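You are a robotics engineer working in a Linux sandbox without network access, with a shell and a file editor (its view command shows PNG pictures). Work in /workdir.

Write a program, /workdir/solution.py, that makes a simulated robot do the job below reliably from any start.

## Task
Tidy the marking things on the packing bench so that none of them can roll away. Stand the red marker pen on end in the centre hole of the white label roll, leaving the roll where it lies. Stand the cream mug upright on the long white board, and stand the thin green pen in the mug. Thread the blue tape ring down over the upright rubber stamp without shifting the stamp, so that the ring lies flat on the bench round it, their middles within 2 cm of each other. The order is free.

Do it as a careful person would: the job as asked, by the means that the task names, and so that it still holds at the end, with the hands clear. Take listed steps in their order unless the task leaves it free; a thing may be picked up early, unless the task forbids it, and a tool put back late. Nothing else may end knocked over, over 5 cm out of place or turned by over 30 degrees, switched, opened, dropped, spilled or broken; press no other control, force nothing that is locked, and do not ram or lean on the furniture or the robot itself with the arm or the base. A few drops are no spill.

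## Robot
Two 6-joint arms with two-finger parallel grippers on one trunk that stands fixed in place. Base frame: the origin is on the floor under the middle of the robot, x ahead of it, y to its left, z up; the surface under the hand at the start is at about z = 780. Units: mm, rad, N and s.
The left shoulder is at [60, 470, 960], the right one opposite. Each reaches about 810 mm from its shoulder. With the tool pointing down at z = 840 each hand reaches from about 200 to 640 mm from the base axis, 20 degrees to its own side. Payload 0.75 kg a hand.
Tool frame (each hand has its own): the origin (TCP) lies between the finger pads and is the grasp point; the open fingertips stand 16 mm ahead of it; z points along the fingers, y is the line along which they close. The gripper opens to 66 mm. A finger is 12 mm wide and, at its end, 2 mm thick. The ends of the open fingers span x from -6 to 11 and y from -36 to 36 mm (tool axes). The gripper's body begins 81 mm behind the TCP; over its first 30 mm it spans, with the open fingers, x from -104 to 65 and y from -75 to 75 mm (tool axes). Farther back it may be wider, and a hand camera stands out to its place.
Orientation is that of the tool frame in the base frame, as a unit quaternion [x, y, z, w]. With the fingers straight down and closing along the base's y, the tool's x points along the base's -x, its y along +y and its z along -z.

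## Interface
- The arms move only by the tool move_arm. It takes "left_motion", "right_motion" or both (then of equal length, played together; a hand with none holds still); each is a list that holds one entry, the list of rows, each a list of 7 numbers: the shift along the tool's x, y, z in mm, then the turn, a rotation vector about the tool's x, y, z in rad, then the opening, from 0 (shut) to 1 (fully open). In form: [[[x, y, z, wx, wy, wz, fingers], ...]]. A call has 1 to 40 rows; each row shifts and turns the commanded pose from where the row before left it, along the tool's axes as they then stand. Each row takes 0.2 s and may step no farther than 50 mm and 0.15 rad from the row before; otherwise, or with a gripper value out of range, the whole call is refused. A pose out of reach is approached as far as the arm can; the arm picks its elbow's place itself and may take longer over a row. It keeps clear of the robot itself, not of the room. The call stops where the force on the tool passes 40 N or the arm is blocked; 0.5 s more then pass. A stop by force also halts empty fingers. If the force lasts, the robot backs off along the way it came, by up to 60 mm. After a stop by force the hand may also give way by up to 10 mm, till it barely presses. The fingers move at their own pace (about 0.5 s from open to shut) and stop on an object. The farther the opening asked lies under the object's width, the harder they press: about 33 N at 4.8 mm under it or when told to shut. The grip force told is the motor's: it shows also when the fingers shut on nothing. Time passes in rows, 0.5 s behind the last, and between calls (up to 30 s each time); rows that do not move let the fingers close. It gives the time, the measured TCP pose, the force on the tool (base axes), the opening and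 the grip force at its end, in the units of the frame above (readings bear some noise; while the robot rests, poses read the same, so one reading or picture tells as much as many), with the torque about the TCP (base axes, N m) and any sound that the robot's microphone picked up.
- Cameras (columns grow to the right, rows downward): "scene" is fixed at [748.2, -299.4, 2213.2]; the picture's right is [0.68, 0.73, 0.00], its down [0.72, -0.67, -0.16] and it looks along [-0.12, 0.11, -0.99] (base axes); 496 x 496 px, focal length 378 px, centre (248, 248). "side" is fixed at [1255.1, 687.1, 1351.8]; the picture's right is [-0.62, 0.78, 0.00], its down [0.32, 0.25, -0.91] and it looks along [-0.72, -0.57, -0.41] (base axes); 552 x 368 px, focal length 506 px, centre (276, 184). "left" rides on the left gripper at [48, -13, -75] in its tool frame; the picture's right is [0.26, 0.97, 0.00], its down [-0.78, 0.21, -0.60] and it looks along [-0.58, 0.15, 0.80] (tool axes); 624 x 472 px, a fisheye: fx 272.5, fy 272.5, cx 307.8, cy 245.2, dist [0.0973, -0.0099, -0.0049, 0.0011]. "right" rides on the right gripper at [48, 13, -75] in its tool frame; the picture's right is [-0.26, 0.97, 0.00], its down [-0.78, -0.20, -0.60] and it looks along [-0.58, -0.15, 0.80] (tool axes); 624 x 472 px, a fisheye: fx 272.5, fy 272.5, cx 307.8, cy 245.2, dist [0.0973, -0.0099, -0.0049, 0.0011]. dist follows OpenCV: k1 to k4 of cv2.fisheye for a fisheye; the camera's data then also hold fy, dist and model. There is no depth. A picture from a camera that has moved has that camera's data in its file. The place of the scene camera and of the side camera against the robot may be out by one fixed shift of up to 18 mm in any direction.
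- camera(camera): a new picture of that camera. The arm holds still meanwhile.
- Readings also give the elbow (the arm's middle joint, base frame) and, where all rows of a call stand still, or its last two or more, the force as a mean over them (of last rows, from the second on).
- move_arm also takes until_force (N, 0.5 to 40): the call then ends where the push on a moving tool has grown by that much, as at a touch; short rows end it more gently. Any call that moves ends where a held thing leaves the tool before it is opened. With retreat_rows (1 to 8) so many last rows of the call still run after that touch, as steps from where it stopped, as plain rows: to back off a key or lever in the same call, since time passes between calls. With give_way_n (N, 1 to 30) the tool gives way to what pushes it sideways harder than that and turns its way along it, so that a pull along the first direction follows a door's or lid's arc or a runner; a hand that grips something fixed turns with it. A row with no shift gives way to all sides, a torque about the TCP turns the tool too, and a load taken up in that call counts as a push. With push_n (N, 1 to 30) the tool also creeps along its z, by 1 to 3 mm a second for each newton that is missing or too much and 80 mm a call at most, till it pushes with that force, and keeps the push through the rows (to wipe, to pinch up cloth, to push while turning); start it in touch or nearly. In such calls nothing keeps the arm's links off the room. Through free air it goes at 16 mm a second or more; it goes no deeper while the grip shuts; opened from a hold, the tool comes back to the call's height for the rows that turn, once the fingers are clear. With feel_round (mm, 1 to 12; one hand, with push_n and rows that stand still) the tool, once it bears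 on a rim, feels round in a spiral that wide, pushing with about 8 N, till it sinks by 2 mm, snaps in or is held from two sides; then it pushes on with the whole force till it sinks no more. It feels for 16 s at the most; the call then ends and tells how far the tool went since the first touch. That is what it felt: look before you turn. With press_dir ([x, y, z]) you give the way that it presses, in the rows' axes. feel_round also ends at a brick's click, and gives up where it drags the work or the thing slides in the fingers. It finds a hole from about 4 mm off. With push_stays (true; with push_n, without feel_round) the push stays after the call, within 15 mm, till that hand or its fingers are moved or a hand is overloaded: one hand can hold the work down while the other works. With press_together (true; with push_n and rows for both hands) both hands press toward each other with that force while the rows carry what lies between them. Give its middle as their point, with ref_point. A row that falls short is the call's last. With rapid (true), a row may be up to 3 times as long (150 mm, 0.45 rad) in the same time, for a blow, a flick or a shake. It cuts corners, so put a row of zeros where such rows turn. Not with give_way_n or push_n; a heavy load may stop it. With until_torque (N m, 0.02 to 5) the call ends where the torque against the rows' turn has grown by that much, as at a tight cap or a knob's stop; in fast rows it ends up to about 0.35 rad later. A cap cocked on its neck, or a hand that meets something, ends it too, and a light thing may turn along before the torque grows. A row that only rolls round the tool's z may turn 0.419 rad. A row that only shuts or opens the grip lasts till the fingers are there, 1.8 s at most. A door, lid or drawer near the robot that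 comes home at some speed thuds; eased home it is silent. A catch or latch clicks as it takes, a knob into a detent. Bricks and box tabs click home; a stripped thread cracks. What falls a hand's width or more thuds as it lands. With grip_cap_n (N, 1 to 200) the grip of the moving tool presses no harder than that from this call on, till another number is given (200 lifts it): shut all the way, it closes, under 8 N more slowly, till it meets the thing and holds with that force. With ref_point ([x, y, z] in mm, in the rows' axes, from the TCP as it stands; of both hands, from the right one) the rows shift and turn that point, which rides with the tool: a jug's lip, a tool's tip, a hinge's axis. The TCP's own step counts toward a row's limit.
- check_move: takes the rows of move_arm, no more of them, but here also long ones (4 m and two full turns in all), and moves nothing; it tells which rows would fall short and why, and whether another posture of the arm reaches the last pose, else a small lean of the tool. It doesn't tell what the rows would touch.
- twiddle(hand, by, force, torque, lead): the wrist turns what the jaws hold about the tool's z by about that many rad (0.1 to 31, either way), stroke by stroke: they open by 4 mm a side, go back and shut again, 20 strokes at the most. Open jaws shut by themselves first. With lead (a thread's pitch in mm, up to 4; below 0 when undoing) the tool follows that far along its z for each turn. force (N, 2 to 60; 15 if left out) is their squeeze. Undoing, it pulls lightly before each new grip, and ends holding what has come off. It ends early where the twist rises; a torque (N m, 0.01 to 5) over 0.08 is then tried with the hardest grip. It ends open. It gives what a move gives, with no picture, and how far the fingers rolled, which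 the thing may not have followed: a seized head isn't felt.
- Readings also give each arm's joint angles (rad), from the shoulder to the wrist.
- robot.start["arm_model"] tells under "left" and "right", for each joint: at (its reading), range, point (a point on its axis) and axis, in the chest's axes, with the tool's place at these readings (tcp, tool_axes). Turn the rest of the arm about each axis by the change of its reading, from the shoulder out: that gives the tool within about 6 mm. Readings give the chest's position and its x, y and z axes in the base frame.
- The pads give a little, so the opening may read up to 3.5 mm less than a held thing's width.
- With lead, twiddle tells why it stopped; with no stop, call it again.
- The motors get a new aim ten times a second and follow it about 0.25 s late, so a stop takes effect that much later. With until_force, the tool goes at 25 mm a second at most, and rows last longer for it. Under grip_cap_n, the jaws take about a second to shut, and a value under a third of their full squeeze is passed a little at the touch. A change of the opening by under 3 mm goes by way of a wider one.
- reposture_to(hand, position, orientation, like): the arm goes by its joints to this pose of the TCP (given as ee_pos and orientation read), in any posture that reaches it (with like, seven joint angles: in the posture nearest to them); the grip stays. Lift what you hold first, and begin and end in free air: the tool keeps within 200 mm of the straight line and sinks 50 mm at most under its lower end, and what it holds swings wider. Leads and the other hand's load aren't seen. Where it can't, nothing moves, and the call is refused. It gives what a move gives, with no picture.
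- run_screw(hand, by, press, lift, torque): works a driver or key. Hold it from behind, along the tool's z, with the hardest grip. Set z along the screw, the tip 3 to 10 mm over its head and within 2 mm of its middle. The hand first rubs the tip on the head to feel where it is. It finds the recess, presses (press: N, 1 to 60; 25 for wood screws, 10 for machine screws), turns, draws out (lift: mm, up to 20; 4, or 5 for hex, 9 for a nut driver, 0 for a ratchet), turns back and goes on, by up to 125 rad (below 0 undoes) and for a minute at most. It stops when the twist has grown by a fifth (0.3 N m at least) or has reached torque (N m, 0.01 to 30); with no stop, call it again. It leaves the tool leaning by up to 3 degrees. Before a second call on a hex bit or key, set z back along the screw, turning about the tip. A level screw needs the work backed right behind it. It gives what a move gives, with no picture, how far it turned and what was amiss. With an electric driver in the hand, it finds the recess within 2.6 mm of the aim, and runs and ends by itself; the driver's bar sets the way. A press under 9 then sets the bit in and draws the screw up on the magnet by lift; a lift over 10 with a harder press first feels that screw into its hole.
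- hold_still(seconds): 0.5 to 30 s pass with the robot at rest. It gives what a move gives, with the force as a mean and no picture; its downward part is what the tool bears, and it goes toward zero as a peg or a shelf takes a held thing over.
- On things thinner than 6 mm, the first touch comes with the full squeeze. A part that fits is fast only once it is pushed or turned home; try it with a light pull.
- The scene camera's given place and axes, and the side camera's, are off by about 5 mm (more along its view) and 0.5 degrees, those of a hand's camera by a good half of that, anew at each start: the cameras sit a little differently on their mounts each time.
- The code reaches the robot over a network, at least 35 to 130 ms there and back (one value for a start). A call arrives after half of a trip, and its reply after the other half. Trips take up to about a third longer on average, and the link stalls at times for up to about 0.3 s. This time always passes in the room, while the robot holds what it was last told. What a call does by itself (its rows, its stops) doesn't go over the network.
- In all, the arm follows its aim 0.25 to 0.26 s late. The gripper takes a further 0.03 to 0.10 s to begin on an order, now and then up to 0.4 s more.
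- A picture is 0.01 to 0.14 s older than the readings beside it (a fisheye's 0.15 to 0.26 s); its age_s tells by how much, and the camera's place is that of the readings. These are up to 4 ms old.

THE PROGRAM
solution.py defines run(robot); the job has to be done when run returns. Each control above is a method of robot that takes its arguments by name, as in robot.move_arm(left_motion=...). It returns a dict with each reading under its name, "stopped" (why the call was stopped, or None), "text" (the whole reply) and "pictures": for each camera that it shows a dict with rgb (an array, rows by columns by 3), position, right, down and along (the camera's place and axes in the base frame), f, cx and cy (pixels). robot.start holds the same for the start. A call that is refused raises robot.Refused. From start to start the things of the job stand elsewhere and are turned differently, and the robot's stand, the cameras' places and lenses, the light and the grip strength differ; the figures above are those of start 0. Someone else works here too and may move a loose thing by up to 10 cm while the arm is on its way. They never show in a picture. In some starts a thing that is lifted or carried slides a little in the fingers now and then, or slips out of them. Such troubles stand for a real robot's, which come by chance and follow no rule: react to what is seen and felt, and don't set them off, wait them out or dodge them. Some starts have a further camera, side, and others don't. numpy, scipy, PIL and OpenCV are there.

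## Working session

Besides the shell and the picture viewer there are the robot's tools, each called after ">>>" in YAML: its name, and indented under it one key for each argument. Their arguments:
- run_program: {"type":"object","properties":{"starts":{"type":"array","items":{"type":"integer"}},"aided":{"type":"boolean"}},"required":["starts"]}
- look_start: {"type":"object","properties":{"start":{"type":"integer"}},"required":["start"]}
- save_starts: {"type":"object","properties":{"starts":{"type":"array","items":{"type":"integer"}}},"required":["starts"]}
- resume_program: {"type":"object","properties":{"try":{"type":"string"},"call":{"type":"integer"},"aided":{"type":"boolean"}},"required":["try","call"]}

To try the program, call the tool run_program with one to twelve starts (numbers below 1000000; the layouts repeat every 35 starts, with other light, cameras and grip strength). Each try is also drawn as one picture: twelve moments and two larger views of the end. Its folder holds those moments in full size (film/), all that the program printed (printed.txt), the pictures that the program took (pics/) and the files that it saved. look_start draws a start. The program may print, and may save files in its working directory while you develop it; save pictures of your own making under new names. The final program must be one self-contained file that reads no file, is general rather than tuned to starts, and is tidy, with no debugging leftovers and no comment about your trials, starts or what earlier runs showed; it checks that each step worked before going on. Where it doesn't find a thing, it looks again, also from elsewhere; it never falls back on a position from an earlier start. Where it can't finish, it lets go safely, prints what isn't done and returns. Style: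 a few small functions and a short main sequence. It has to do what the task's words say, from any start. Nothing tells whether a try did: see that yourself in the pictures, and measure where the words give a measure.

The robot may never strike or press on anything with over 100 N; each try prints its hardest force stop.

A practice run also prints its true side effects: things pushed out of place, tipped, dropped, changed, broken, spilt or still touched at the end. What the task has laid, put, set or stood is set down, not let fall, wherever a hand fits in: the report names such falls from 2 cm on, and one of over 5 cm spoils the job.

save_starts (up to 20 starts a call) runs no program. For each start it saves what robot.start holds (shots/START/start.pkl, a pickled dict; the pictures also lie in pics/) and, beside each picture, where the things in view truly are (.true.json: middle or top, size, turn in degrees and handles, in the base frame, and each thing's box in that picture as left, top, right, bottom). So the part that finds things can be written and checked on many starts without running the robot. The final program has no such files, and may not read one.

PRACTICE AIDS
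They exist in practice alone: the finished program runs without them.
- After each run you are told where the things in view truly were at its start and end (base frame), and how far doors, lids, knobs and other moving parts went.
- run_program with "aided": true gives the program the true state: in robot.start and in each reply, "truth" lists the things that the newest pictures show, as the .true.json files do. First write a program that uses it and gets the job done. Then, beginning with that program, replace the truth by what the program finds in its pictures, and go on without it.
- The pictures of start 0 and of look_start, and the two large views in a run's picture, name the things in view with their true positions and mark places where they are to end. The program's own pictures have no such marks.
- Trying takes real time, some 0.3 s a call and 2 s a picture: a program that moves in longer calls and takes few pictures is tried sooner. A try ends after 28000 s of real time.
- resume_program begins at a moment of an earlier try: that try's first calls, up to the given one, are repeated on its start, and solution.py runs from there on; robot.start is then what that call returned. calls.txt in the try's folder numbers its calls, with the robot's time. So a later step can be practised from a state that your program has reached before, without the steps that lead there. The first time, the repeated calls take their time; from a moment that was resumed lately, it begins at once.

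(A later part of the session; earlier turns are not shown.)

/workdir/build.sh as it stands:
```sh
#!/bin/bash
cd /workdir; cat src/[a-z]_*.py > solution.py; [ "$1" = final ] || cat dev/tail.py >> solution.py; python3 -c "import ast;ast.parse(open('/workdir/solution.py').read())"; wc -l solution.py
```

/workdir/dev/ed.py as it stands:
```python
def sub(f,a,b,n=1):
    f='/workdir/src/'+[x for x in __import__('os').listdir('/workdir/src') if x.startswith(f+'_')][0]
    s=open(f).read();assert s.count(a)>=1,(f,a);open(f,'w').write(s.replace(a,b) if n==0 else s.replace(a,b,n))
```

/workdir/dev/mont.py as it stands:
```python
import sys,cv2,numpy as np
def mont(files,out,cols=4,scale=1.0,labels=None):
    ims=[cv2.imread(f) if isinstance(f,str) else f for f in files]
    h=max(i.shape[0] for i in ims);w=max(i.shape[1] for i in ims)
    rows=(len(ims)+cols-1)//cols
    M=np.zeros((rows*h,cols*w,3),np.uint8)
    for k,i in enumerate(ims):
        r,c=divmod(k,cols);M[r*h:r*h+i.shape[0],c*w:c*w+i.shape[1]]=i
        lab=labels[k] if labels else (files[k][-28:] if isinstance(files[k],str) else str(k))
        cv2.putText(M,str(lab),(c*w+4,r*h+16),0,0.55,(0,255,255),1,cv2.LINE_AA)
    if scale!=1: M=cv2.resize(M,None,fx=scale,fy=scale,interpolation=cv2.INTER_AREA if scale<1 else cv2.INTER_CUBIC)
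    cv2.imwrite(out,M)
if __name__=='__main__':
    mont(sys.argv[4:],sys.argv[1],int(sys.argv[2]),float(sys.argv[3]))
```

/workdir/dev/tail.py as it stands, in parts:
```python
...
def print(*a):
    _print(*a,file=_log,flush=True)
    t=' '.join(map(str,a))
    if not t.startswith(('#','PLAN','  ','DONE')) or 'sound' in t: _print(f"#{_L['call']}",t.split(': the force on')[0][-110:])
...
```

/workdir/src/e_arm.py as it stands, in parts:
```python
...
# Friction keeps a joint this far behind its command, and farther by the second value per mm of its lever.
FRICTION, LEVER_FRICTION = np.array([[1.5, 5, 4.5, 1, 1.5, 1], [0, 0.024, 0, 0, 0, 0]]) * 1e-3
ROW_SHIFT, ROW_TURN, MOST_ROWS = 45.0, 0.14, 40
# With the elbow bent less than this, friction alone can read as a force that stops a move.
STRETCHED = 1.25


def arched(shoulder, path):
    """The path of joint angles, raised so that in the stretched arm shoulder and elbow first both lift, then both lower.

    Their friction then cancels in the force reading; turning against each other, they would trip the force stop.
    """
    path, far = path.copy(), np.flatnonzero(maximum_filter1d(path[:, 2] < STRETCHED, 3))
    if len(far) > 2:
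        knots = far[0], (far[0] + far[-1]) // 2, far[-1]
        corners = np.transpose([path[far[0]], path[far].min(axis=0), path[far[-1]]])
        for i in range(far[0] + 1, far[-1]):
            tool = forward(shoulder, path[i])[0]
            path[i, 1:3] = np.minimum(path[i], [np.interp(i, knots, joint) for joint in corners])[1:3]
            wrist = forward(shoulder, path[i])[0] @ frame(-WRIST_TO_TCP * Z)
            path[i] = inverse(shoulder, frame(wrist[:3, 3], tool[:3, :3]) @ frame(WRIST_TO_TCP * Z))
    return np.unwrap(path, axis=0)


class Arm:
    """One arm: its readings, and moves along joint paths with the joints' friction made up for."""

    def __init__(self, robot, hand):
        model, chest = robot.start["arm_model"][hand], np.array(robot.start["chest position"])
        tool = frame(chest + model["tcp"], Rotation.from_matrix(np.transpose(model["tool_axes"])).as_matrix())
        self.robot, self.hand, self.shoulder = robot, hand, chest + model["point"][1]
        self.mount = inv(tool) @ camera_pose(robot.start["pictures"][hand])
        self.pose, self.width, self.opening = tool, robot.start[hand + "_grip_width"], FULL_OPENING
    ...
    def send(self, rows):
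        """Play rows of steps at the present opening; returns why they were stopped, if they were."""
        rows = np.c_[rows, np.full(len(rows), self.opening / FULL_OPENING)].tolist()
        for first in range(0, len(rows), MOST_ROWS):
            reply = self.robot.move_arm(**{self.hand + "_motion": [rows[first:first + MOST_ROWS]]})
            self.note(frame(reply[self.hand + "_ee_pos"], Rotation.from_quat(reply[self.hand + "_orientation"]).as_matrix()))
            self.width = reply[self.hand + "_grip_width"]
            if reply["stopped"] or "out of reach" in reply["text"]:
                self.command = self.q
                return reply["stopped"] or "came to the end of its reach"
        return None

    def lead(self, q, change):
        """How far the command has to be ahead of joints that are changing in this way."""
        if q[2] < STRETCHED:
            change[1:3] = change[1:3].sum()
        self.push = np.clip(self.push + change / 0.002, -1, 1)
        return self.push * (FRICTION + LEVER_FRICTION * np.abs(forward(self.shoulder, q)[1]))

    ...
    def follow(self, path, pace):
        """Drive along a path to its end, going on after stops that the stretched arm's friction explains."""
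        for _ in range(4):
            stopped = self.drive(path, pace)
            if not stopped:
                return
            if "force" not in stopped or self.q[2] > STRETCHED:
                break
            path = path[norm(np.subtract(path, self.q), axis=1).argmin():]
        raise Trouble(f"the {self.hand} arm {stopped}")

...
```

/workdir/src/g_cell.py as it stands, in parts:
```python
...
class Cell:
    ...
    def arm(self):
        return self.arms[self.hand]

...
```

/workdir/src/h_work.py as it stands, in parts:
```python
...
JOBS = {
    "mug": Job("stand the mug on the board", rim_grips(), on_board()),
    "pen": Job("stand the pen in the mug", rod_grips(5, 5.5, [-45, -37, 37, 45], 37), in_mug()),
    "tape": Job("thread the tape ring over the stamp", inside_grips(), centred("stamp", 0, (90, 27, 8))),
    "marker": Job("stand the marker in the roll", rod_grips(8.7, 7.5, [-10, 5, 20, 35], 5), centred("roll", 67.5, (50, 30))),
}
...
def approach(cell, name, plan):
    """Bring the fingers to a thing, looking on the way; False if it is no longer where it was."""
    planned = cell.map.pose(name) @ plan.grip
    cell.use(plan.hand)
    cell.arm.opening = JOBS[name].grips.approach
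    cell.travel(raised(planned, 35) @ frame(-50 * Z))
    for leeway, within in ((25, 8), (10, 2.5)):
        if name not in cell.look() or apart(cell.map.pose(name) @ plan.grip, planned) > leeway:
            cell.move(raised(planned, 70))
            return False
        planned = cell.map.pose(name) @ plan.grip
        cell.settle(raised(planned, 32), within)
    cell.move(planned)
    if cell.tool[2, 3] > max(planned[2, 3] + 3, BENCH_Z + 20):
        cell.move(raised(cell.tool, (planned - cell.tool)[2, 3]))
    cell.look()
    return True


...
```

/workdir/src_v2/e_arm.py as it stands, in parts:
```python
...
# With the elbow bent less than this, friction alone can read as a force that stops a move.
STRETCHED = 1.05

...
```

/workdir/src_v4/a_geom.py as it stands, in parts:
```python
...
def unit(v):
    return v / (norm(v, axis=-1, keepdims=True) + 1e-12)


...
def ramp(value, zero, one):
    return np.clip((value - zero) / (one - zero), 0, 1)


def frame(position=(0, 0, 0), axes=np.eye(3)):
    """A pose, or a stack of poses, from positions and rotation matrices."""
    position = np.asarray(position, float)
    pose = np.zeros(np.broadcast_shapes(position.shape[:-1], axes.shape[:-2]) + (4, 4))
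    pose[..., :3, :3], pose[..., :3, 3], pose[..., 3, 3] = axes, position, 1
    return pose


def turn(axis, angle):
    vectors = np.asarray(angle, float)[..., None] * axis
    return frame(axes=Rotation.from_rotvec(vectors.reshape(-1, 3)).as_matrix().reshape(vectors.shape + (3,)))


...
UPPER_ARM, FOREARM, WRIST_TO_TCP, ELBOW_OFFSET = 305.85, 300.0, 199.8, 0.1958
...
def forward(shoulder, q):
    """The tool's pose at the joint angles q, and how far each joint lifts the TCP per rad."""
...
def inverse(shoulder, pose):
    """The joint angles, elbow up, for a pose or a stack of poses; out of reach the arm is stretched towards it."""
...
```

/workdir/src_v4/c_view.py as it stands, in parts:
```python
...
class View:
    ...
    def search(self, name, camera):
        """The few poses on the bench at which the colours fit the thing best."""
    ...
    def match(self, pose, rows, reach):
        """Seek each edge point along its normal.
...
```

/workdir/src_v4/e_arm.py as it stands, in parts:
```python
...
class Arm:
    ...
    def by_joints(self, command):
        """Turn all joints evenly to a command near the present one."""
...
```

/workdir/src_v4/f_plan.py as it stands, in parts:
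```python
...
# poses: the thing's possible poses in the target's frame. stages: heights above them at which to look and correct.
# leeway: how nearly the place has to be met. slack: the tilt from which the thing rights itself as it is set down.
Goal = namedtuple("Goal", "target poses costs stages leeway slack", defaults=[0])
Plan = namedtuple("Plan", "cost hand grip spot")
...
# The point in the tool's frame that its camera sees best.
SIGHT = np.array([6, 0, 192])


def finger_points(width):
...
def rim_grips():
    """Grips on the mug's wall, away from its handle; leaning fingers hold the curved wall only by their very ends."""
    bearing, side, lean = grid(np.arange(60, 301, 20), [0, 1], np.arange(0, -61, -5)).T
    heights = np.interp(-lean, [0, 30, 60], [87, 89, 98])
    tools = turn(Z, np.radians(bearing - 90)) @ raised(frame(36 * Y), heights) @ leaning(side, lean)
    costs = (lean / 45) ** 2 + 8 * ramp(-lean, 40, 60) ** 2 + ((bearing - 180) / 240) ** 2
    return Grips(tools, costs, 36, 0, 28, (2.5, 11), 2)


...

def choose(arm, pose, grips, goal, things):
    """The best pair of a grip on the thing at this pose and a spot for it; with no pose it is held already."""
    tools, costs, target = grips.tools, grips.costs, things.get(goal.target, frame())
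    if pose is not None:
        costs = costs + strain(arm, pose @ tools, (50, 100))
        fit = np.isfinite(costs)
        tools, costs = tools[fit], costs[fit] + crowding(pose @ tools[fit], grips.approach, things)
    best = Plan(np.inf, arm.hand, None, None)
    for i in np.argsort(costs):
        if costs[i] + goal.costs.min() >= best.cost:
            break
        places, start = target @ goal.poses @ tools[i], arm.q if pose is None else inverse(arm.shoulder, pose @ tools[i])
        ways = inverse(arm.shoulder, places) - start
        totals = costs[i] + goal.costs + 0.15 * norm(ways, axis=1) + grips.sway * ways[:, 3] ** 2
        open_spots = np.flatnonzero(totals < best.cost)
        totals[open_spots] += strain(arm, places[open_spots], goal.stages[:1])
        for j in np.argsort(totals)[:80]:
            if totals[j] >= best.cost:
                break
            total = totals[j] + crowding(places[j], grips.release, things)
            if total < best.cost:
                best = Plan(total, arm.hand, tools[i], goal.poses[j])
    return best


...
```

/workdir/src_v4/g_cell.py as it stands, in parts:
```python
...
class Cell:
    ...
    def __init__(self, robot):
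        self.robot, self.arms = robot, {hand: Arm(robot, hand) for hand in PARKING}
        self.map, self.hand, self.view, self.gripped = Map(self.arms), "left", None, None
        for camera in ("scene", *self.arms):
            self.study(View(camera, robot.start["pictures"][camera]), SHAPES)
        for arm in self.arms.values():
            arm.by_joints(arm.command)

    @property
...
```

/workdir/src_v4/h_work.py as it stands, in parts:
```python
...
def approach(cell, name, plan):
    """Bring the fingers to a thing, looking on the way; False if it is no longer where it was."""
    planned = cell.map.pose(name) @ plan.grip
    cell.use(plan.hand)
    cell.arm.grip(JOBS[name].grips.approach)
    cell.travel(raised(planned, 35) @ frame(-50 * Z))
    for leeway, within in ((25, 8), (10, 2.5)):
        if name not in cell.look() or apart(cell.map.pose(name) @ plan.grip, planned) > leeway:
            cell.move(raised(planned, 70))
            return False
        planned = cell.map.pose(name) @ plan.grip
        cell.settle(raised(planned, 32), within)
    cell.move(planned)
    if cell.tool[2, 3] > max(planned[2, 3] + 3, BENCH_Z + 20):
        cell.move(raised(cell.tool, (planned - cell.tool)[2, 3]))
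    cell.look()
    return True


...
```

```bash
cd /workdir; cat > dev/fr4.py <<'EOF'
from lib import *
import re
D=[]
for f in sorted(glob.glob('/workdir/runs/01[1-7]*/log.txt')):
    prev=None;hand=None
    for l in open(f):
        m=re.match(r'#\d+ t=\S+ (\w) (\S+)',l)
        if m:
            if 'move' not in m[2] or 'stopped' in l or 'by_joints' in l: prev=None
            hand=m[1];who=m[2];z=float(re.search(r'p=\[[^,]*,[^,]*, ([\d.]+)',l)[1])
        m=re.search(r'offs \[(.*?)\] q \[(.*?)\]',l)
        if m:
            o,q=(np.array(x.split(),float) for x in m.groups())
            if prev is not None: D.append((prev,(o,q,who,z)))
            prev=(o,q,who,z)
# rises after settle / descents
for a,b in zip(D,D[1:]):
    pass
sh=np.array([60,470,960.])
for j in (1,2):
    R=[]
    for (p,a),(a2,b) in zip(D,D[1:]):
        if a[3]!=a2[3] or b[3]<805: continue
        d1,d2=a[1][j]-p[1][j],b[1][j]-a[1][j]
        if d1*d2<0: R.append((abs(forward(sh,b[1])[1][j]),(b[0][j]-a[0][j])*np.sign(d2)/2))
    R=np.array(sorted(R));print(j,R.round(1).tolist())
EOF
cd dev; python3 fr4.py; cd ..; for r in runs/013_start{5,7,19,14} runs/017_start14; do grep -B1 "miss" $r/log.txt | grep -A1 -E "let_go/rise|approach/move" | grep -v '^--' | paste - - | sed -E 's/.* (\S*(let_go|approach))\S* n.*offs/\2/' | cut -c1-100; echo; done | head -60
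```

```text
1 [[270.3, 5.0], [366.4, 353.5], [473.1, 4.0], [488.2, 4.0], [490.8, 3.5], [589.8, 3.5]]
2 [[238.1, 0.5], [244.7, 4.5], [251.4, -1.5], [256.1, -4.0], [260.6, 3.0], [275.0, 1.0], [286.9, -0.5], [315.1, -1.0], [323.7, 0.5], [346.3, -57.5], [375.6, -17.5]]
approach [ 0. -6.  0.  8. -1. -6.] q [ 0.22  0.23  2.13 -0.53  1.37  2.62]
let_go [ -1. -19.  -0.   4.  -7.   1.] q [-0.21  0.79  0.88 -0.49  0.95  0.81]
approach [ -1. -13.  14.  -9. -14.  -0.] q [-1.24  0.76  1.31  0.14  1.03  1.87]
let_go [  1. -15. -17.  18.   4. -13.] q [-0.02  0.82  1.13 -1.53  0.89  1.84]
approach [  1.  -2.   4. -18. -11.  11.] q [0.38 0.37 2.05 0.33 0.81 1.21]
let_go [  1. -19.  14.  -9.  -7.   2.] q [0.57 0.88 0.73 0.17 1.41 2.18]
approach [  3.   2.   3. -13.  -2.  16.] q [-0.96  0.25  2.25 -0.14  0.48 -2.8 ]
let_go [ -1. -12.  -1.  -4.   0.   2.] q [-1.29  0.59  1.66  1.35  1.43 -2.21]

approach [  1. -10.   1.   5. -11.   4.] q [ 0.16  0.34  1.93 -0.99  0.71  1.71]
let_go [  1. -20. -11.   8.   3.   1.] q [-0.18  0.92  0.57 -0.24  1.16  0.58]
approach [ 3. -8.  3. -6. -1.  5.] q [-1.01  0.48  1.84  0.12  0.6  -0.31]
let_go [  1.  -5. -10.  -5.   1.   6.] q [-1.02  0.25  1.72  0.08  0.96 -0.27]
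approach [ 1. -2. -2. -4. -8. -4.] q [-1.01  0.47  1.86  0.12  0.6  -0.3 ]
let_go [ -1. -13. -11.   8.   5.   9.] q [-0.42  0.81  1.17  1.66  0.87  1.21]
approach [  4.  -3.  -4. -12.   3.  14.] q [ 0.6   0.19  2.    0.01  0.92 -0.62]
approach [-2.  3.  3. -8. -5.  3.] q [ 0.86  0.39  1.96  0.02  0.75 -0.37]
let_go [ -2. -15.   0.  -1.   1.  -2.] q [ 0.96  0.62  1.21  0.02  1.29 -0.69]
approach [ 3.  1. -7.  0.  5.  4.] q [-0.59  0.26  2.3   0.58  0.37  2.07]
let_go [  1. -10. -15.   9.   4. -10.] q [-0.35  0.58  1.58 -1.35  1.26  2.09]

approach [-1. -9.  0.  0. -1.  8.] q [-0.35  0.09  2.08  0.62  1.46 -2.38]
approach [ 3. -2. -2.  5.  3. -6.] q [ 0.32  0.45  1.82 -0.58  1.47  2.53]
let_go [  1. -23.  -3. -11.  -2.   5.] q [-0.55  0.92  0.68 -0.35  0.84  0.51]
approach [ -2. -16.   2. -14.  -8.   7.] q [-0.91  0.89  1.06 -0.27  1.3  -1.04]
let_go [ -2. -23.   3.  -1.  -3.  -2.] q [-0.75  0.84  1.03  1.39  0.66 -1.72]
approach [  4.   2.   4. -17.  -8.  20.] q [ 0.63  0.37  2.01  0.03  0.78 -0.72]
let_go [  0. -14.   3.  -7.  -1.   3.] q [ 0.8   0.5   1.41  0.01  1.27 -0.72]
approach [-2. -6.  7. -7. -7.  1.] q [-0.54  0.5   1.92 -0.82  0.74 -1.21]
let_go [ -1. -25.  -0.  -6.  -3.   1.] q [-1.02  0.66  1.32  0.98  1.46 -2.01]

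approach [ 0. -7.  4. 11. -9.  2.] q [ 0.04  0.48  1.63 -0.41  1.38  2.38]
let_go [ -4.  29. -13.   8.  -0. -10.] q [-0.27  0.56  0.9  -0.25  1.34  0.82]
approach [  5.  -0.   6. -30.  -3.  23.] q [ 0.7   0.19  2.33  0.    0.72 -0.04]
let_go [  6. -17.  -0. -13.  -1.   4.] q [ 0.81  0.59  1.26 -0.08  1.38 -0.77]
approach [ -9.  46.   4.  -3. -11. -10.] q [-0.23  0.31  2.31 -0.69  0.82 -0.71]
let_go [  0. -19.  -1.  -3.   1.  -6.] q [-0.56  0.52  1.54 -1.09  1.1   1.87]

approach [ -0. -20.  -1.  -2.  -2.   3.] q [ 0.04  0.48  1.63 -0.4   1.38  2.38]
let_go [ -1. -31.  -7.  -3.  -4.  -3.] q [-0.35  0.65  1.07 -0.26  0.97  0.64]
approach [  1. -20.  -4.  -4.  -4.   8.] q [-1.02  0.74  1.37 -0.23  0.89 -2.08]
let_go [  0. -28. -13.   1.   7.   4.] q [-0.67  0.74  1.28  1.49  1.03 -1.89]
approach [ 5. -9. -2. -1. -4.  9.] q [ 0.69  0.18  2.33 -0.    0.71 -0.04]
let_go [  3. -27. -14.   1.   5.  -1.] q [ 0.81  0.59  1.27 -0.07  1.38 -0.77]
approach [  2. -12.   1. -11.  -5.  11.] q [-0.23  0.31  2.3  -0.67  0.82 -0.72]
let_go [  2. -32.  -3.  -5.   2.   3.] q [-0.56  0.52  1.54 -1.1   1.09  1.87]
```

```bash
cd /workdir; cp src_v4/g_cell.py src_v4/h_work.py src/; cat > /tmp/e2.py <<'EOF'
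from ed import sub
sub('g','''        for arm in self.arms.values():
            arm.by_joints(arm.command)
''','')
sub('h',"    cell.arm.grip(JOBS[name].grips.approach)\n","    cell.arm.opening = JOBS[name].grips.approach\n")
sub('e',"[[1.5, 5, 4.5, 1, 1.5, 1], [0, 0.024, 0, 0, 0, 0]]","[[1.5, 7.5, 3, 1, 1.5, 1], [0, 0.025, 0.012, 0, 0, 0]]")
sub('e',"STRETCHED = 1.25","STRETCHED = 1.0")
s=open('/workdir/src/e_arm.py').read()
a=s.index('def arched');b=s.index('class Arm:')
s=s[:a]+'''def arched(shoulder, path):
    """The path of joint angles, raised so that a stretched arm draws in by first lifting, then lowering, shoulder and elbow.

    Their friction then cancels in the force reading; turning against each other, they would trip the force stop.
    """
    path, far = path.copy(), np.flatnonzero(maximum_filter1d(path[:, 2] < STRETCHED, 3))
    if len(far) > 2 and path[far[-1], 1] < path[far[0], 1] and path[far[-1], 2] > path[far[0], 2]:
        knots = far[0], (far[0] + far[-1]) // 2, far[-1]
        corners = np.transpose([path[far[0]], path[far].min(axis=0) - [0, 0.005, 0.015, 0, 0, 0], path[far[-1]]])
        for i in range(far[0] + 1, far[-1]):
            tool = forward(shoulder, path[i])[0]
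            path[i, 1:3] = np.minimum(path[i], [np.interp(i, knots, joint) for joint in corners])[1:3]
            wrist = forward(shoulder, path[i])[0] @ frame(-WRIST_TO_TCP * Z)
            path[i] = inverse(shoulder, frame(wrist[:3, 3], tool[:3, :3]) @ frame(WRIST_TO_TCP * Z))
    return np.unwrap(path, axis=0)


'''+s[b:]
open('/workdir/src/e_arm.py','w').write(s)
sub('e','''        if q[2] < STRETCHED:
            change[1:3] = change[1:3].sum()
''','')
sub('e',"                self.command = self.q\n","                self.command, self.offset, self.push = self.q, np.zeros(6), np.zeros(6)\n")
sub('e',"        for _ in range(4):\n            stopped = self.drive","        for _ in range(6):\n            stopped = self.drive")
# tipped set-down
sub('f','''# leeway: how nearly the place has to be met. slack: the tilt from which the thing rights itself as it is set down.
Goal = namedtuple("Goal", "target poses costs stages leeway slack", defaults=[0])''','''# leeway: how nearly the place has to be met. slack: the tilt from which the thing rights itself as it is let go.
Goal = namedtuple("Goal", "target poses costs stages leeway slack", defaults=[0])''')
sub('f',"8 * ramp(-lean, 40, 60) ** 2","17 * ramp(-lean, 30, 60) ** 2")
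sub('f','''def choose(arm, pose, grips, goal, things):''','''def tipped(grip, angle):
    """The pose of a mug that is tipped on the edge of its base towards the hand, which then need not reach so far."""
    away = unit(np.cross(Z, grip[:3, 1]))
    return frame(-35 * away) @ turn(np.cross(away, Z), angle) @ frame(35 * away)


def choose(arm, pose, grips, goal, things):''')
sub('f','''    for i in np.argsort(costs):
        if costs[i] + goal.costs.min() >= best.cost:
            break
        places, start = target @ goal.poses @ tools[i], arm.q if pose is None else inverse(arm.shoulder, pose @ tools[i])
        ways = inverse(arm.shoulder, places) - start
        totals = costs[i] + goal.costs''','''    options = [(cost + (tip / 0.15) ** 2, grip, tip) for cost, grip in zip(costs, tools) for tip in TIPS[TIPS <= goal.slack]]
    for cost, grip, tip in sorted(options, key=lambda option: option[0]):
        if cost + goal.costs.min() >= best.cost:
            break
        places = target @ goal.poses @ (tipped(grip, tip) @ grip)
        ways = inverse(arm.shoulder, places) - (arm.q if pose is None else inverse(arm.shoulder, pose @ grip))
        totals = cost + goal.costs''')
sub('f',"best = Plan(total, arm.hand, tools[i], goal.poses[j])","best = Plan(total, arm.hand, grip, goal.poses[j] @ tipped(grip, tip))")
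sub('f',"SIGHT = np.array([6, 0, 192])\n","SIGHT = np.array([6, 0, 192])\nTIPS = np.radians([0, 5, 10, 15])\n")
EOF
cd dev; PYTHONPATH=. python3 /tmp/e2.py; cd ..; ./build.sh; cat dev/t_plan.py dev/lib.py | head -70; cd dev; python3 -c "
from lib import *
g=JOBS['mug'].grips
for T in g.tools[[5,20,100]]: print(np.cross(Z,T[:3,1]).round(2),T[:3,2].round(2))"
```

```text
1268 solution.py
from lib import *
from summ import truth
def tposes(T):
    P={}
    for n in SHAPES:
        if TN[n] in T:
            p,y=truthxy(T[TN[n]]);P[n]=frame([*p,780])@turn(Z,np.radians(y))@SHAPES[n].rest
    return P
def desc(T):
    return f'p{T[:3,3].round()} lean{np.degrees(np.arccos(-T[2,2]))*np.sign(T[2,0]):.0f}'
if __name__=='__main__':
  for s in map(int,sys.argv[2:]):
    P=tposes(truth(s));R=FakeRobot(s)
    if 'stamp' not in P: P['stamp']=frame([450,0,780])@turn(Z,np.pi/2)
    arms={h:Arm(R,h) for h in('left','right')}
    for n in sys.argv[1].split(','):
      for k in range(2):
        t=time.time();J=JOBS[n];oth={k:v for k,v in P.items() if k!=n}
        for G in(J.goal,on_bench(n,oth)):
            p=min([choose(a,P[n],J.grips,G,oth) for a in arms.values()],key=lambda p:p.cost)
            if p.grip is not None: break
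        else: print(s,n,'NO PLAN');break
        goal=P.get(G.target,frame())@p.spot;a=arms[p.hand];A,B=P[n]@p.grip,goal@p.grip
        print(s,n,p.hand[0],'' if G.target else 'RELAY',round(p.cost,1),desc(A),'q3',inverse(a.shoulder,A)[2].round(2),'c',clearance(apply(A,finger_points(J.grips.approach)),oth,FURNITURE[1:]).round(),clearance(apply(A,BODY),oth).round(),'->',desc(B),inverse(a.shoulder,B),p.spot[:2,3].round(),'c',clearance(apply(B,finger_points(J.grips.release)),oth,FURNITURE[1:]).round(),clearance(apply(B,BODY),oth).round(),f'{time.time()-t:.1f}s')
        P[n]=goal
        if G.target: break
import os;os.environ["OPENBLAS_NUM_THREADS"]="1"
import glob,pickle,json,sys,os,time
src=''.join(open(f).read() for f in sorted(glob.glob('/workdir/src/[a-z]_*.py')))
open('/tmp/libsrc.py','w').write(src)
exec(compile(src,'/tmp/libsrc.py','exec'))
np.set_printoptions(precision=2,suppress=True,linewidth=220)
from mont import mont
TN={'tape':'masking tape','roll':'large label roll','stamp':'rubber stamp','marker':'marker pen','mug':'mug','board':'stop board','pen':'pen'}
class FakeArm:
    def __init__(s,h,st):
        s.hand=h;m=st['arm_model'][h];s.shoulder=np.array(m['point'][1])+[0,0,960];s.play=np.zeros(6)
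        s.mount=inv(frame(np.array(m['tcp'])+[0,0,960],Rotation.from_matrix(np.array(m['tool_axes']).T).as_matrix()))@View(h,st['pictures'][h]).read_pose;s.q=None
    def see(s,v,w=66):
        s.pose=v.read_pose@inv(s.mount);q=inverse(s.shoulder,s.pose)
        if s.q is not None: s.play=np.clip(s.play+(q-s.q)/.01,-1,1)
        s.q=q
def truthxy(t):
    p=np.array(t['centre'][:2]);a=np.radians(t['yaw'])
    if t['name']=='mug': p=p-18.5*np.array([np.cos(a),np.sin(a)])
    return p,t['yaw']
def err(M,n,T):
    if n not in M.anchors: return f'{n}:MISSING'
    if TN[n] not in T: return f'{n}:?'
    P=M.pose(n)@inv(SHAPES[n].rest);p,y=truthxy(T[TN[n]]);k=360/SHAPES[n].symmetry
    dy=(np.degrees(np.arctan2(P[1,0],P[0,0]))-y+k/2)%k-k/2
    d=P[:2,3]-p
    return f'{n}:{d[0]:.0f},{d[1]:.0f}'+(f',{dy:.0f}d' if k>10 else '')
def draw(M,v,s=1):
    im=cv2.resize(v.picture['rgb'][...,::-1].copy(),None,fx=s,fy=s,interpolation=cv2.INTER_CUBIC)
    for c in cv2.findContours(cv2.resize((v.free>.5).astype('u1'),None,fx=s,fy=s),cv2.RETR_LIST,cv2.CHAIN_APPROX_NONE)[0]: cv2.polylines(im,[c],True,(0,140,255))
    for n in M.anchors:
        T=inv(M.camera(v))@M.pose(n);rows,_=M.outline(v,n)(T)
        for p in (v.project(apply(T,rows[:,:3]))+.5)*s-.5: cv2.circle(im,(int(p[0]*16),int(p[1]*16)),12,(255,0,255),-1,cv2.LINE_AA,4)
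    return im
cv2.setNumThreads(1)
class FakeRobot:
    def __init__(s,n): s.start=pickle.load(open(f'/workdir/shots/{n}/start.pkl','rb'))
[-0.87  0.5   0.  ] [ 0.37 -0.21 -0.91]
[ 0.87 -0.5   0.  ] [-0.5   0.29 -0.82]
[ 0.87  0.5  -0.  ] [-0.61 -0.35 -0.71]
```

```bash
cd /workdir; sed -i 's/away = unit(np.cross(Z, grip\[:3, 1\]))/away = unit(np.cross(grip[:3, 1], Z))/' src/f_plan.py; ./build.sh; cd dev; timeout 500 python3 t_plan.py mug $(seq 0 19)
```

```text
1268 solution.py
0 mug l  1.9 p[441. 405. 869.] lean-30 q3 1.78 c 225.0 127.0 -> p[616. 116. 888.] lean-35 [-0.64  0.83  0.96  0.35  0.82 -0.62] [ -10. -119.] c 75.0 122.0 2.4s
1 mug l  1.2 p[318. 459. 869.] lean-30 q3 2.18 c 84.0 109.0 -> p[673. 313. 885.] lean-30 [-0.34  0.79  1.02  0.35  0.91 -0.72] [  0. 119.] c 72.0 129.0 0.9s
2 mug l  5.3 p[255. 279. 870.] lean-35 q3 2.02 c 59.0 67.0 -> p[727. 221. 891.] lean-45 [-0.41  0.95  0.79  0.32  0.65 -0.45] [ 11. -85.] c 79.0 115.0 3.9s
3 mug l  0.5 p[350. 387. 868.] lean-15 q3 2.12 c 154.0 149.0 -> p[568. 228. 884.] lean-15 [-0.37  0.69  1.13 -0.22  1.15  0.94] [  0. 119.] c 72.0 149.0 0.6s
4 mug l  1.0 p[425. 431. 869.] lean-30 q3 1.85 c 81.0 127.0 -> p[656. 335. 885.] lean-30 [-0.34  0.75  1.09  0.45  0.97 -1.01] [   0. -119.] c 72.0 127.0 1.2s
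5 mug l  2.0 p[315. 428. 869.] lean-30 q3 2.21 c 118.0 127.0 -> p[675. 263. 888.] lean-35 [-0.23  0.82  0.99 -0.44  0.86  0.8 ] [  10. -119.] c 75.0 123.0 1.7s
6 mug l  1.5 p[445. 384. 869.] lean-30 q3 1.7 c 139.0 127.0 -> p[622. 145. 888.] lean-35 [-0.44  0.8   1.03 -0.39  0.8   0.7 ] [ -10. -119.] c 75.0 124.0 1.9s
7 mug l  2.9 p[523. 445. 869.] lean-30 q3 1.88 c 143.0 127.0 -> p[707. 303. 890.] lean-40 [-0.17  0.82  1.02 -0.42  0.69  0.66] [-10. 119.] c 77.0 118.0 2.3s
8 mug l  1.6 p[385. 337. 869.] lean-30 q3 1.94 c 136.0 122.0 -> p[695. 310. 888.] lean-35 [-0.33  0.82  0.99  0.38  0.82 -0.67] [  10. -119.] c 75.0 129.0 1.8s
9 mug l  6.1 p[315. 387. 870.] lean-35 q3 2.09 c 119.0 120.0 -> p[698. 147. 891.] lean-45 [-0.48  0.95  0.8   0.05  0.61 -0.07] [21. 34.] c 79.0 123.0 3.7s
10 mug l  1.4 p[406. 421. 869.] lean-30 q3 1.87 c 198.0 127.0 -> p[623. 195. 885.] lean-30 [-0.36  0.77  1.05 -0.37  0.91  0.79] [  10. -119.] c 72.0 128.0 1.4s
11 mug l  2.0 p[367. 272. 869.] lean-30 q3 1.74 c 102.0 127.0 -> p[665. 193. 888.] lean-35 [-0.41  0.82  0.99 -0.12  0.73  0.2 ] [  10. -119.] c 75.0 122.0 2.1s
12 mug l  0.7 p[365. 361. 868.] lean-20 q3 2.06 c 127.0 126.0 -> p[594. 231. 884.] lean-20 [-0.49  0.7   1.13  0.25  1.04 -0.76] [   0. -119.] c 72.0 143.0 1.0s
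13 mug l  0.8 p[370. 453. 869.] lean-30 q3 2.04 c 171.0 127.0 -> p[617. 212. 885.] lean-30 [-0.33  0.73  1.13 -0.4   0.89  0.85] [  0. 119.] c 72.0 127.0 1.0s
14 mug l  1.0 p[474. 424. 868.] lean-20 q3 2.03 c 138.0 140.0 -> p[642. 293. 887.] lean-25 [-0.35  0.71  1.13  0.2   0.9  -0.48] [   0. -119.] c 74.0 139.0 1.3s
15 mug l  1.0 p[489. 441. 869.] lean-30 q3 1.63 c 140.0 119.0 -> p[656. 285. 885.] lean-30 [-0.39  0.76  1.08  0.37  0.89 -0.77] [   0. -119.] c 72.0 127.0 1.5s
16 mug l  1.5 p[460. 255. 869.] lean-30 q3 1.93 c 115.0 111.0 -> p[610. 144. 888.] lean-35 [-0.65  0.79  1.04  0.48  0.87 -0.9 ] [ -0. 119.] c 75.0 119.0 1.6s
17 mug l  3.8 p[360. 427. 870.] lean-35 q3 2.15 c 148.0 116.0 -> p[728. 284. 891.] lean-45 [-0.36  0.9   0.9   0.53  0.69 -0.77] [-10. 119.] c 79.0 113.0 3.2s
18 mug l  2.3 p[435. 416. 869.] lean-30 q3 1.74 c 146.0 127.0 -> p[690. 235. 888.] lean-35 [-0.41  0.87  0.89  0.24  0.81 -0.42] [-10. 119.] c 75.0 125.0 2.1s
19 mug l  4.1 p[349. 494. 870.] lean-35 q3 2.18 c 150.0 120.0 -> p[662. 112. 891.] lean-45 [-0.61  0.91  0.87  0.45  0.66 -0.64] [10. 85.] c 79.0 100.0 3.9s
```

```bash
cd /workdir; sed -i 's/cost + (tip \/ 0.15) \*\* 2/cost + 12 * tip/' src/f_plan.py; ./build.sh
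```

```text
1268 solution.py
```

>>> run_program:
  starts: [37,9,6,8,12,13]
  aided: true

```text
start 37: the program ran to its end; ended at 239 s after 111 calls; force stops 2, the hardest at 40 N; side effects: none; picture: runs/021_start37/film.png
truly, at the start (base frame, mm): marker pen middle [327.0, 142.0, 789.0], turned 166.0 degrees; large label roll middle [410.0, 50.0, 801.0], turned -90.0 degrees; mug middle [281.0, 295.0, 827.0], turned 121.0 degrees; stop board middle [714.0, 101.0, 789.0], turned 157.0 degrees; pen middle [279.0, 21.0, 785.0], turned -161.0 degrees; masking tape middle [256.0, -171.0, 792.0], turned -146.0 degrees; packing bench top top [550.0, -440.0, 780.0], turned -90.0 degrees; rubber stamp middle [429.0, -149.0, 819.0], turned -90.0 degrees; backing paper strip middle [485.0, 0.0, 780.0], its own corners [[457.0, 82.0, 780.0], [484.0, -86.0, 781.0], [513.0, -82.0, 781.0], [487.0, 86.0, 780.0]], 100% lying open
truly, at the end (base frame, mm): marker pen middle [410.0, 53.0, 847.0], turned -111.0 degrees; large label roll middle [410.0, 50.0, 801.0], turned -90.0 degrees; mug middle [746.0, 198.0, 845.0], turned -83.0 degrees; stop board middle [714.0, 101.0, 789.0], turned 157.0 degrees; pen middle [736.0, 215.0, 863.0], turned -14.0 degrees; masking tape middle [428.0, -149.0, 792.0], turned -166.0 degrees; packing bench top top [550.0, -440.0, 780.0], turned -90.0 degrees
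truly, parts that move: bulb box flap turns from 0 (shut) to 150 (open) degrees: 0 at the start, 0 to 0 on the way, 0 at the end; bulb box flap turns from 0 (shut) to 150 (open) degrees: 0 at the start, 0 to 0 on the way, 0 at the end; bulb box flap turns from 0 (shut) to 150 (open) degrees: 0 at the start, 0 to 0 on the way, 0 at the end
picks  mug pen tape marker

start 9: the program ran to its end; ended at 336 s after 151 calls; force stops 0; side effects: none; picture: runs/021_start9/film.png
truly, at the start (base frame, mm): marker pen middle [339.0, 114.0, 789.0], turned -87.0 degrees; large label roll middle [410.0, 100.0, 801.0], turned -90.0 degrees; mug middle [275.0, 420.0, 827.0], turned 167.0 degrees; stop board middle [732.0, 127.0, 789.0], turned 150.0 degrees; pen middle [255.0, -4.0, 785.0], turned 87.0 degrees; masking tape middle [304.0, -269.0, 792.0], turned 167.0 degrees; packing bench top top [550.0, -390.0, 780.0], turned -90.0 degrees; rubber stamp middle [414.0, -161.0, 819.0], turned -90.0 degrees; backing paper strip middle [485.0, 50.0, 780.0], its own corners [[457.0, 132.0, 780.0], [484.0, -36.0, 781.0], [513.0, -32.0, 781.0], [487.0, 136.0, 780.0]], 100% lying open
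truly, at the end (base frame, mm): marker pen middle [409.0, 100.0, 847.0], turned 80.0 degrees; large label roll middle [410.0, 100.0, 801.0], turned -90.0 degrees; mug middle [688.0, 75.0, 844.0], turned -111.0 degrees; stop board middle [732.0, 127.0, 789.0], turned 150.0 degrees; pen middle [674.0, 92.0, 869.0], turned 173.0 degrees; masking tape middle [415.0, -161.0, 792.0], turned -178.0 degrees; packing bench top top [550.0, -390.0, 780.0], turned -90.0 degrees
truly, parts that move: bulb box flap turns from 0 (shut) to 150 (open) degrees: 0 at the start, 0 to 0 on the way, 0 at the end; bulb box flap turns from 0 (shut) to 150 (open) degrees: 0 at the start, 0 to 0 on the way, 0 at the end; bulb box flap turns from 0 (shut) to 150 (open) degrees: 0 at the start, 0 to 0 on the way, 0 at the end; bulb box flap turns from 0 (shut) to 150 (open) degrees: 0 at the start, 0 to 0 on the way, 0 at the end
#14 ft arm stopped in row 10 (left hand): the held thing left the tool; the commanded pose is now the measured one
#114 eft arm stopped in row 8 (left hand): the held thing left the tool; the commanded pose is now the measured one
picks  mug mug mug pen tape marker marker

start 6: the program ran to its end; ended at 207 s after 102 calls; force stops 0; side effects: none; picture: runs/021_start6/film.png
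truly, at the start (base frame, mm): marker pen middle [350.0, 209.0, 789.0], turned 42.0 degrees; large label roll middle [410.0, 100.0, 801.0], turned -90.0 degrees; mug middle [476.0, 348.0, 827.0], turned -90.0 degrees; stop board middle [770.0, 193.0, 789.0], turned -69.0 degrees; pen middle [325.0, 25.0, 785.0], turned -83.0 degrees; masking tape middle [286.0, -245.0, 792.0], turned -78.0 degrees; packing bench top top [550.0, -390.0, 780.0], turned -90.0 degrees; rubber stamp middle [269.0, -61.0, 819.0], turned -90.0 degrees; backing paper strip middle [485.0, 50.0, 780.0], its own corners [[457.0, 132.0, 780.0], [484.0, -36.0, 781.0], [513.0, -32.0, 781.0], [487.0, 136.0, 780.0]], 100% lying open
truly, at the end (base frame, mm): marker pen middle [411.0, 102.0, 847.0], turned -112.0 degrees; large label roll middle [410.0, 100.0, 801.0], turned -90.0 degrees; mug middle [673.0, 149.0, 844.0], turned -28.0 degrees; stop board middle [770.0, 193.0, 789.0], turned -69.0 degrees; pen middle [664.0, 163.0, 861.0], turned -159.0 degrees; masking tape middle [270.0, -62.0, 792.0], turned -38.0 degrees; packing bench top top [550.0, -390.0, 780.0], turned -90.0 degrees
truly, parts that move: bulb box flap turns from 0 (shut) to 150 (open) degrees: 0 at the start, 0 to 0 on the way, 0 at the end; bulb box flap turns from 0 (shut) to 150 (open) degrees: 0 at the start, 0 to 0 on the way, 0 at the end; bulb box flap turns from 0 (shut) to 150 (open) degrees: 0 at the start, 0 to 0 on the way, 0 at the end; bulb box flap turns from 0 (shut) to 150 (open) degrees: 0 at the start, 0 to 0 on the way, 0 at the end
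picks  mug pen tape marker

start 8: the program ran to its end; ended at 236 s after 108 calls; force stops 1, the hardest at 40 N; side effects: none; picture: runs/021_start8/film.png
truly, at the start (base frame, mm): marker pen middle [235.0, 248.0, 789.0], turned 91.0 degrees; large label roll middle [394.0, 68.0, 801.0], turned 89.0 degrees; mug middle [438.0, 326.0, 827.0], turned -12.0 degrees; stop board middle [737.0, 160.0, 789.0], turned -171.0 degrees; pen middle [270.0, 76.0, 785.0], turned 148.0 degrees; masking tape middle [314.0, -158.0, 792.0], turned -7.0 degrees; packing bench top top [550.0, -390.0, 780.0], turned -90.0 degrees; rubber stamp middle [427.0, -49.0, 819.0], turned -90.0 degrees; backing paper strip middle [485.0, 50.0, 780.0], its own corners [[457.0, 132.0, 780.0], [484.0, -36.0, 781.0], [513.0, -32.0, 781.0], [487.0, 136.0, 780.0]], 100% lying open
truly, at the end (base frame, mm): marker pen middle [393.0, 70.0, 847.0], turned -117.0 degrees; large label roll middle [394.0, 68.0, 801.0], turned 89.0 degrees; mug middle [718.0, 289.0, 845.0], turned 60.0 degrees; stop board middle [737.0, 160.0, 789.0], turned -171.0 degrees; pen middle [720.0, 255.0, 871.0], turned -46.0 degrees; masking tape middle [427.0, -50.0, 792.0], turned -12.0 degrees; packing bench top top [550.0, -390.0, 780.0], turned -90.0 degrees
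truly, parts that move: bulb box flap turns from 0 (shut) to 150 (open) degrees: 0 at the start, 0 to 0 on the way, 0 at the end; bulb box flap turns from 0 (shut) to 150 (open) degrees: 0 at the start, 0 to 0 on the way, 0 at the end; bulb box flap turns from 0 (shut) to 150 (open) degrees: 0 at the start, 0 to 0 on the way, 0 at the end
picks  mug pen tape marker

start 12: the program ran to its end; ended at 216 s after 111 calls; force stops 0; side effects: none; picture: runs/021_start12/film.png
truly, at the start (base frame, mm): marker pen middle [282.0, 205.0, 789.0], turned -73.0 degrees; large label roll middle [443.0, 42.0, 801.0], turned 105.0 degrees; mug middle [406.0, 376.0, 827.0], turned 75.0 degrees; stop board middle [719.0, 196.0, 789.0], turned -90.0 degrees; pen middle [310.0, -82.0, 785.0], turned 1.0 degrees; masking tape middle [398.0, -379.0, 792.0], turned -107.0 degrees; packing bench top top [600.0, -440.0, 780.0], turned -90.0 degrees; rubber stamp middle [460.0, -92.0, 819.0], turned -90.0 degrees; backing paper strip middle [535.0, 0.0, 780.0], its own corners [[507.0, 82.0, 780.0], [534.0, -86.0, 781.0], [563.0, -82.0, 781.0], [537.0, 86.0, 780.0]], 100% lying open
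truly, at the end (base frame, mm): marker pen middle [440.0, 47.0, 847.0], turned -90.0 degrees; large label roll middle [443.0, 42.0, 801.0], turned 105.0 degrees; mug middle [617.0, 195.0, 844.0], turned 16.0 degrees; stop board middle [719.0, 196.0, 789.0], turned -90.0 degrees; pen middle [601.0, 169.0, 870.0], turned 83.0 degrees; masking tape middle [459.0, -92.0, 792.0], turned -122.0 degrees; packing bench top top [600.0, -440.0, 780.0], turned -90.0 degrees
picks  mug pen tape marker

start 13: the program ran to its end; ended at 212 s after 108 calls; force stops 0; side effects: none; picture: runs/021_start13/film.png
truly, at the start (base frame, mm): marker pen middle [282.0, 239.0, 789.0], turned -45.0 degrees; large label roll middle [410.0, 63.0, 801.0], turned 94.0 degrees; mug middle [422.0, 438.0, 827.0], turned -3.0 degrees; stop board middle [765.0, 217.0, 788.0], turned 83.0 degrees; pen middle [303.0, 49.0, 785.0], turned -97.0 degrees; masking tape middle [344.0, -207.0, 792.0], turned 34.0 degrees; packing bench top top [550.0, -390.0, 780.0], turned -90.0 degrees; rubber stamp middle [377.0, -84.0, 819.0], turned -90.0 degrees; backing paper strip middle [485.0, 50.0, 780.0], its own corners [[457.0, 132.0, 780.0], [484.0, -36.0, 781.0], [513.0, -32.0, 781.0], [487.0, 136.0, 780.0]], 100% lying open
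truly, at the end (base frame, mm): marker pen middle [411.0, 68.0, 847.0], turned -120.0 degrees; large label roll middle [410.0, 64.0, 801.0], turned 94.0 degrees; mug middle [657.0, 210.0, 843.0], turned -76.0 degrees; stop board middle [765.0, 217.0, 788.0], turned 83.0 degrees; pen middle [665.0, 246.0, 870.0], turned -130.0 degrees; masking tape middle [377.0, -84.0, 792.0], turned 48.0 degrees; packing bench top top [550.0, -390.0, 780.0], turned -90.0 degrees
truly, parts that move: bulb box flap turns from 0 (shut) to 150 (open) degrees: 0 at the start, 0 to 0 on the way, 0 at the end; bulb box flap turns from 0 (shut) to 150 (open) degrees: 0 at the start, 0 to 0 on the way, 0 at the end; bulb box flap turns from 0 (shut) to 150 (open) degrees: 0 at the start, 0 to 0 on the way, 0 at the end
picks  mug pen tape marker
```

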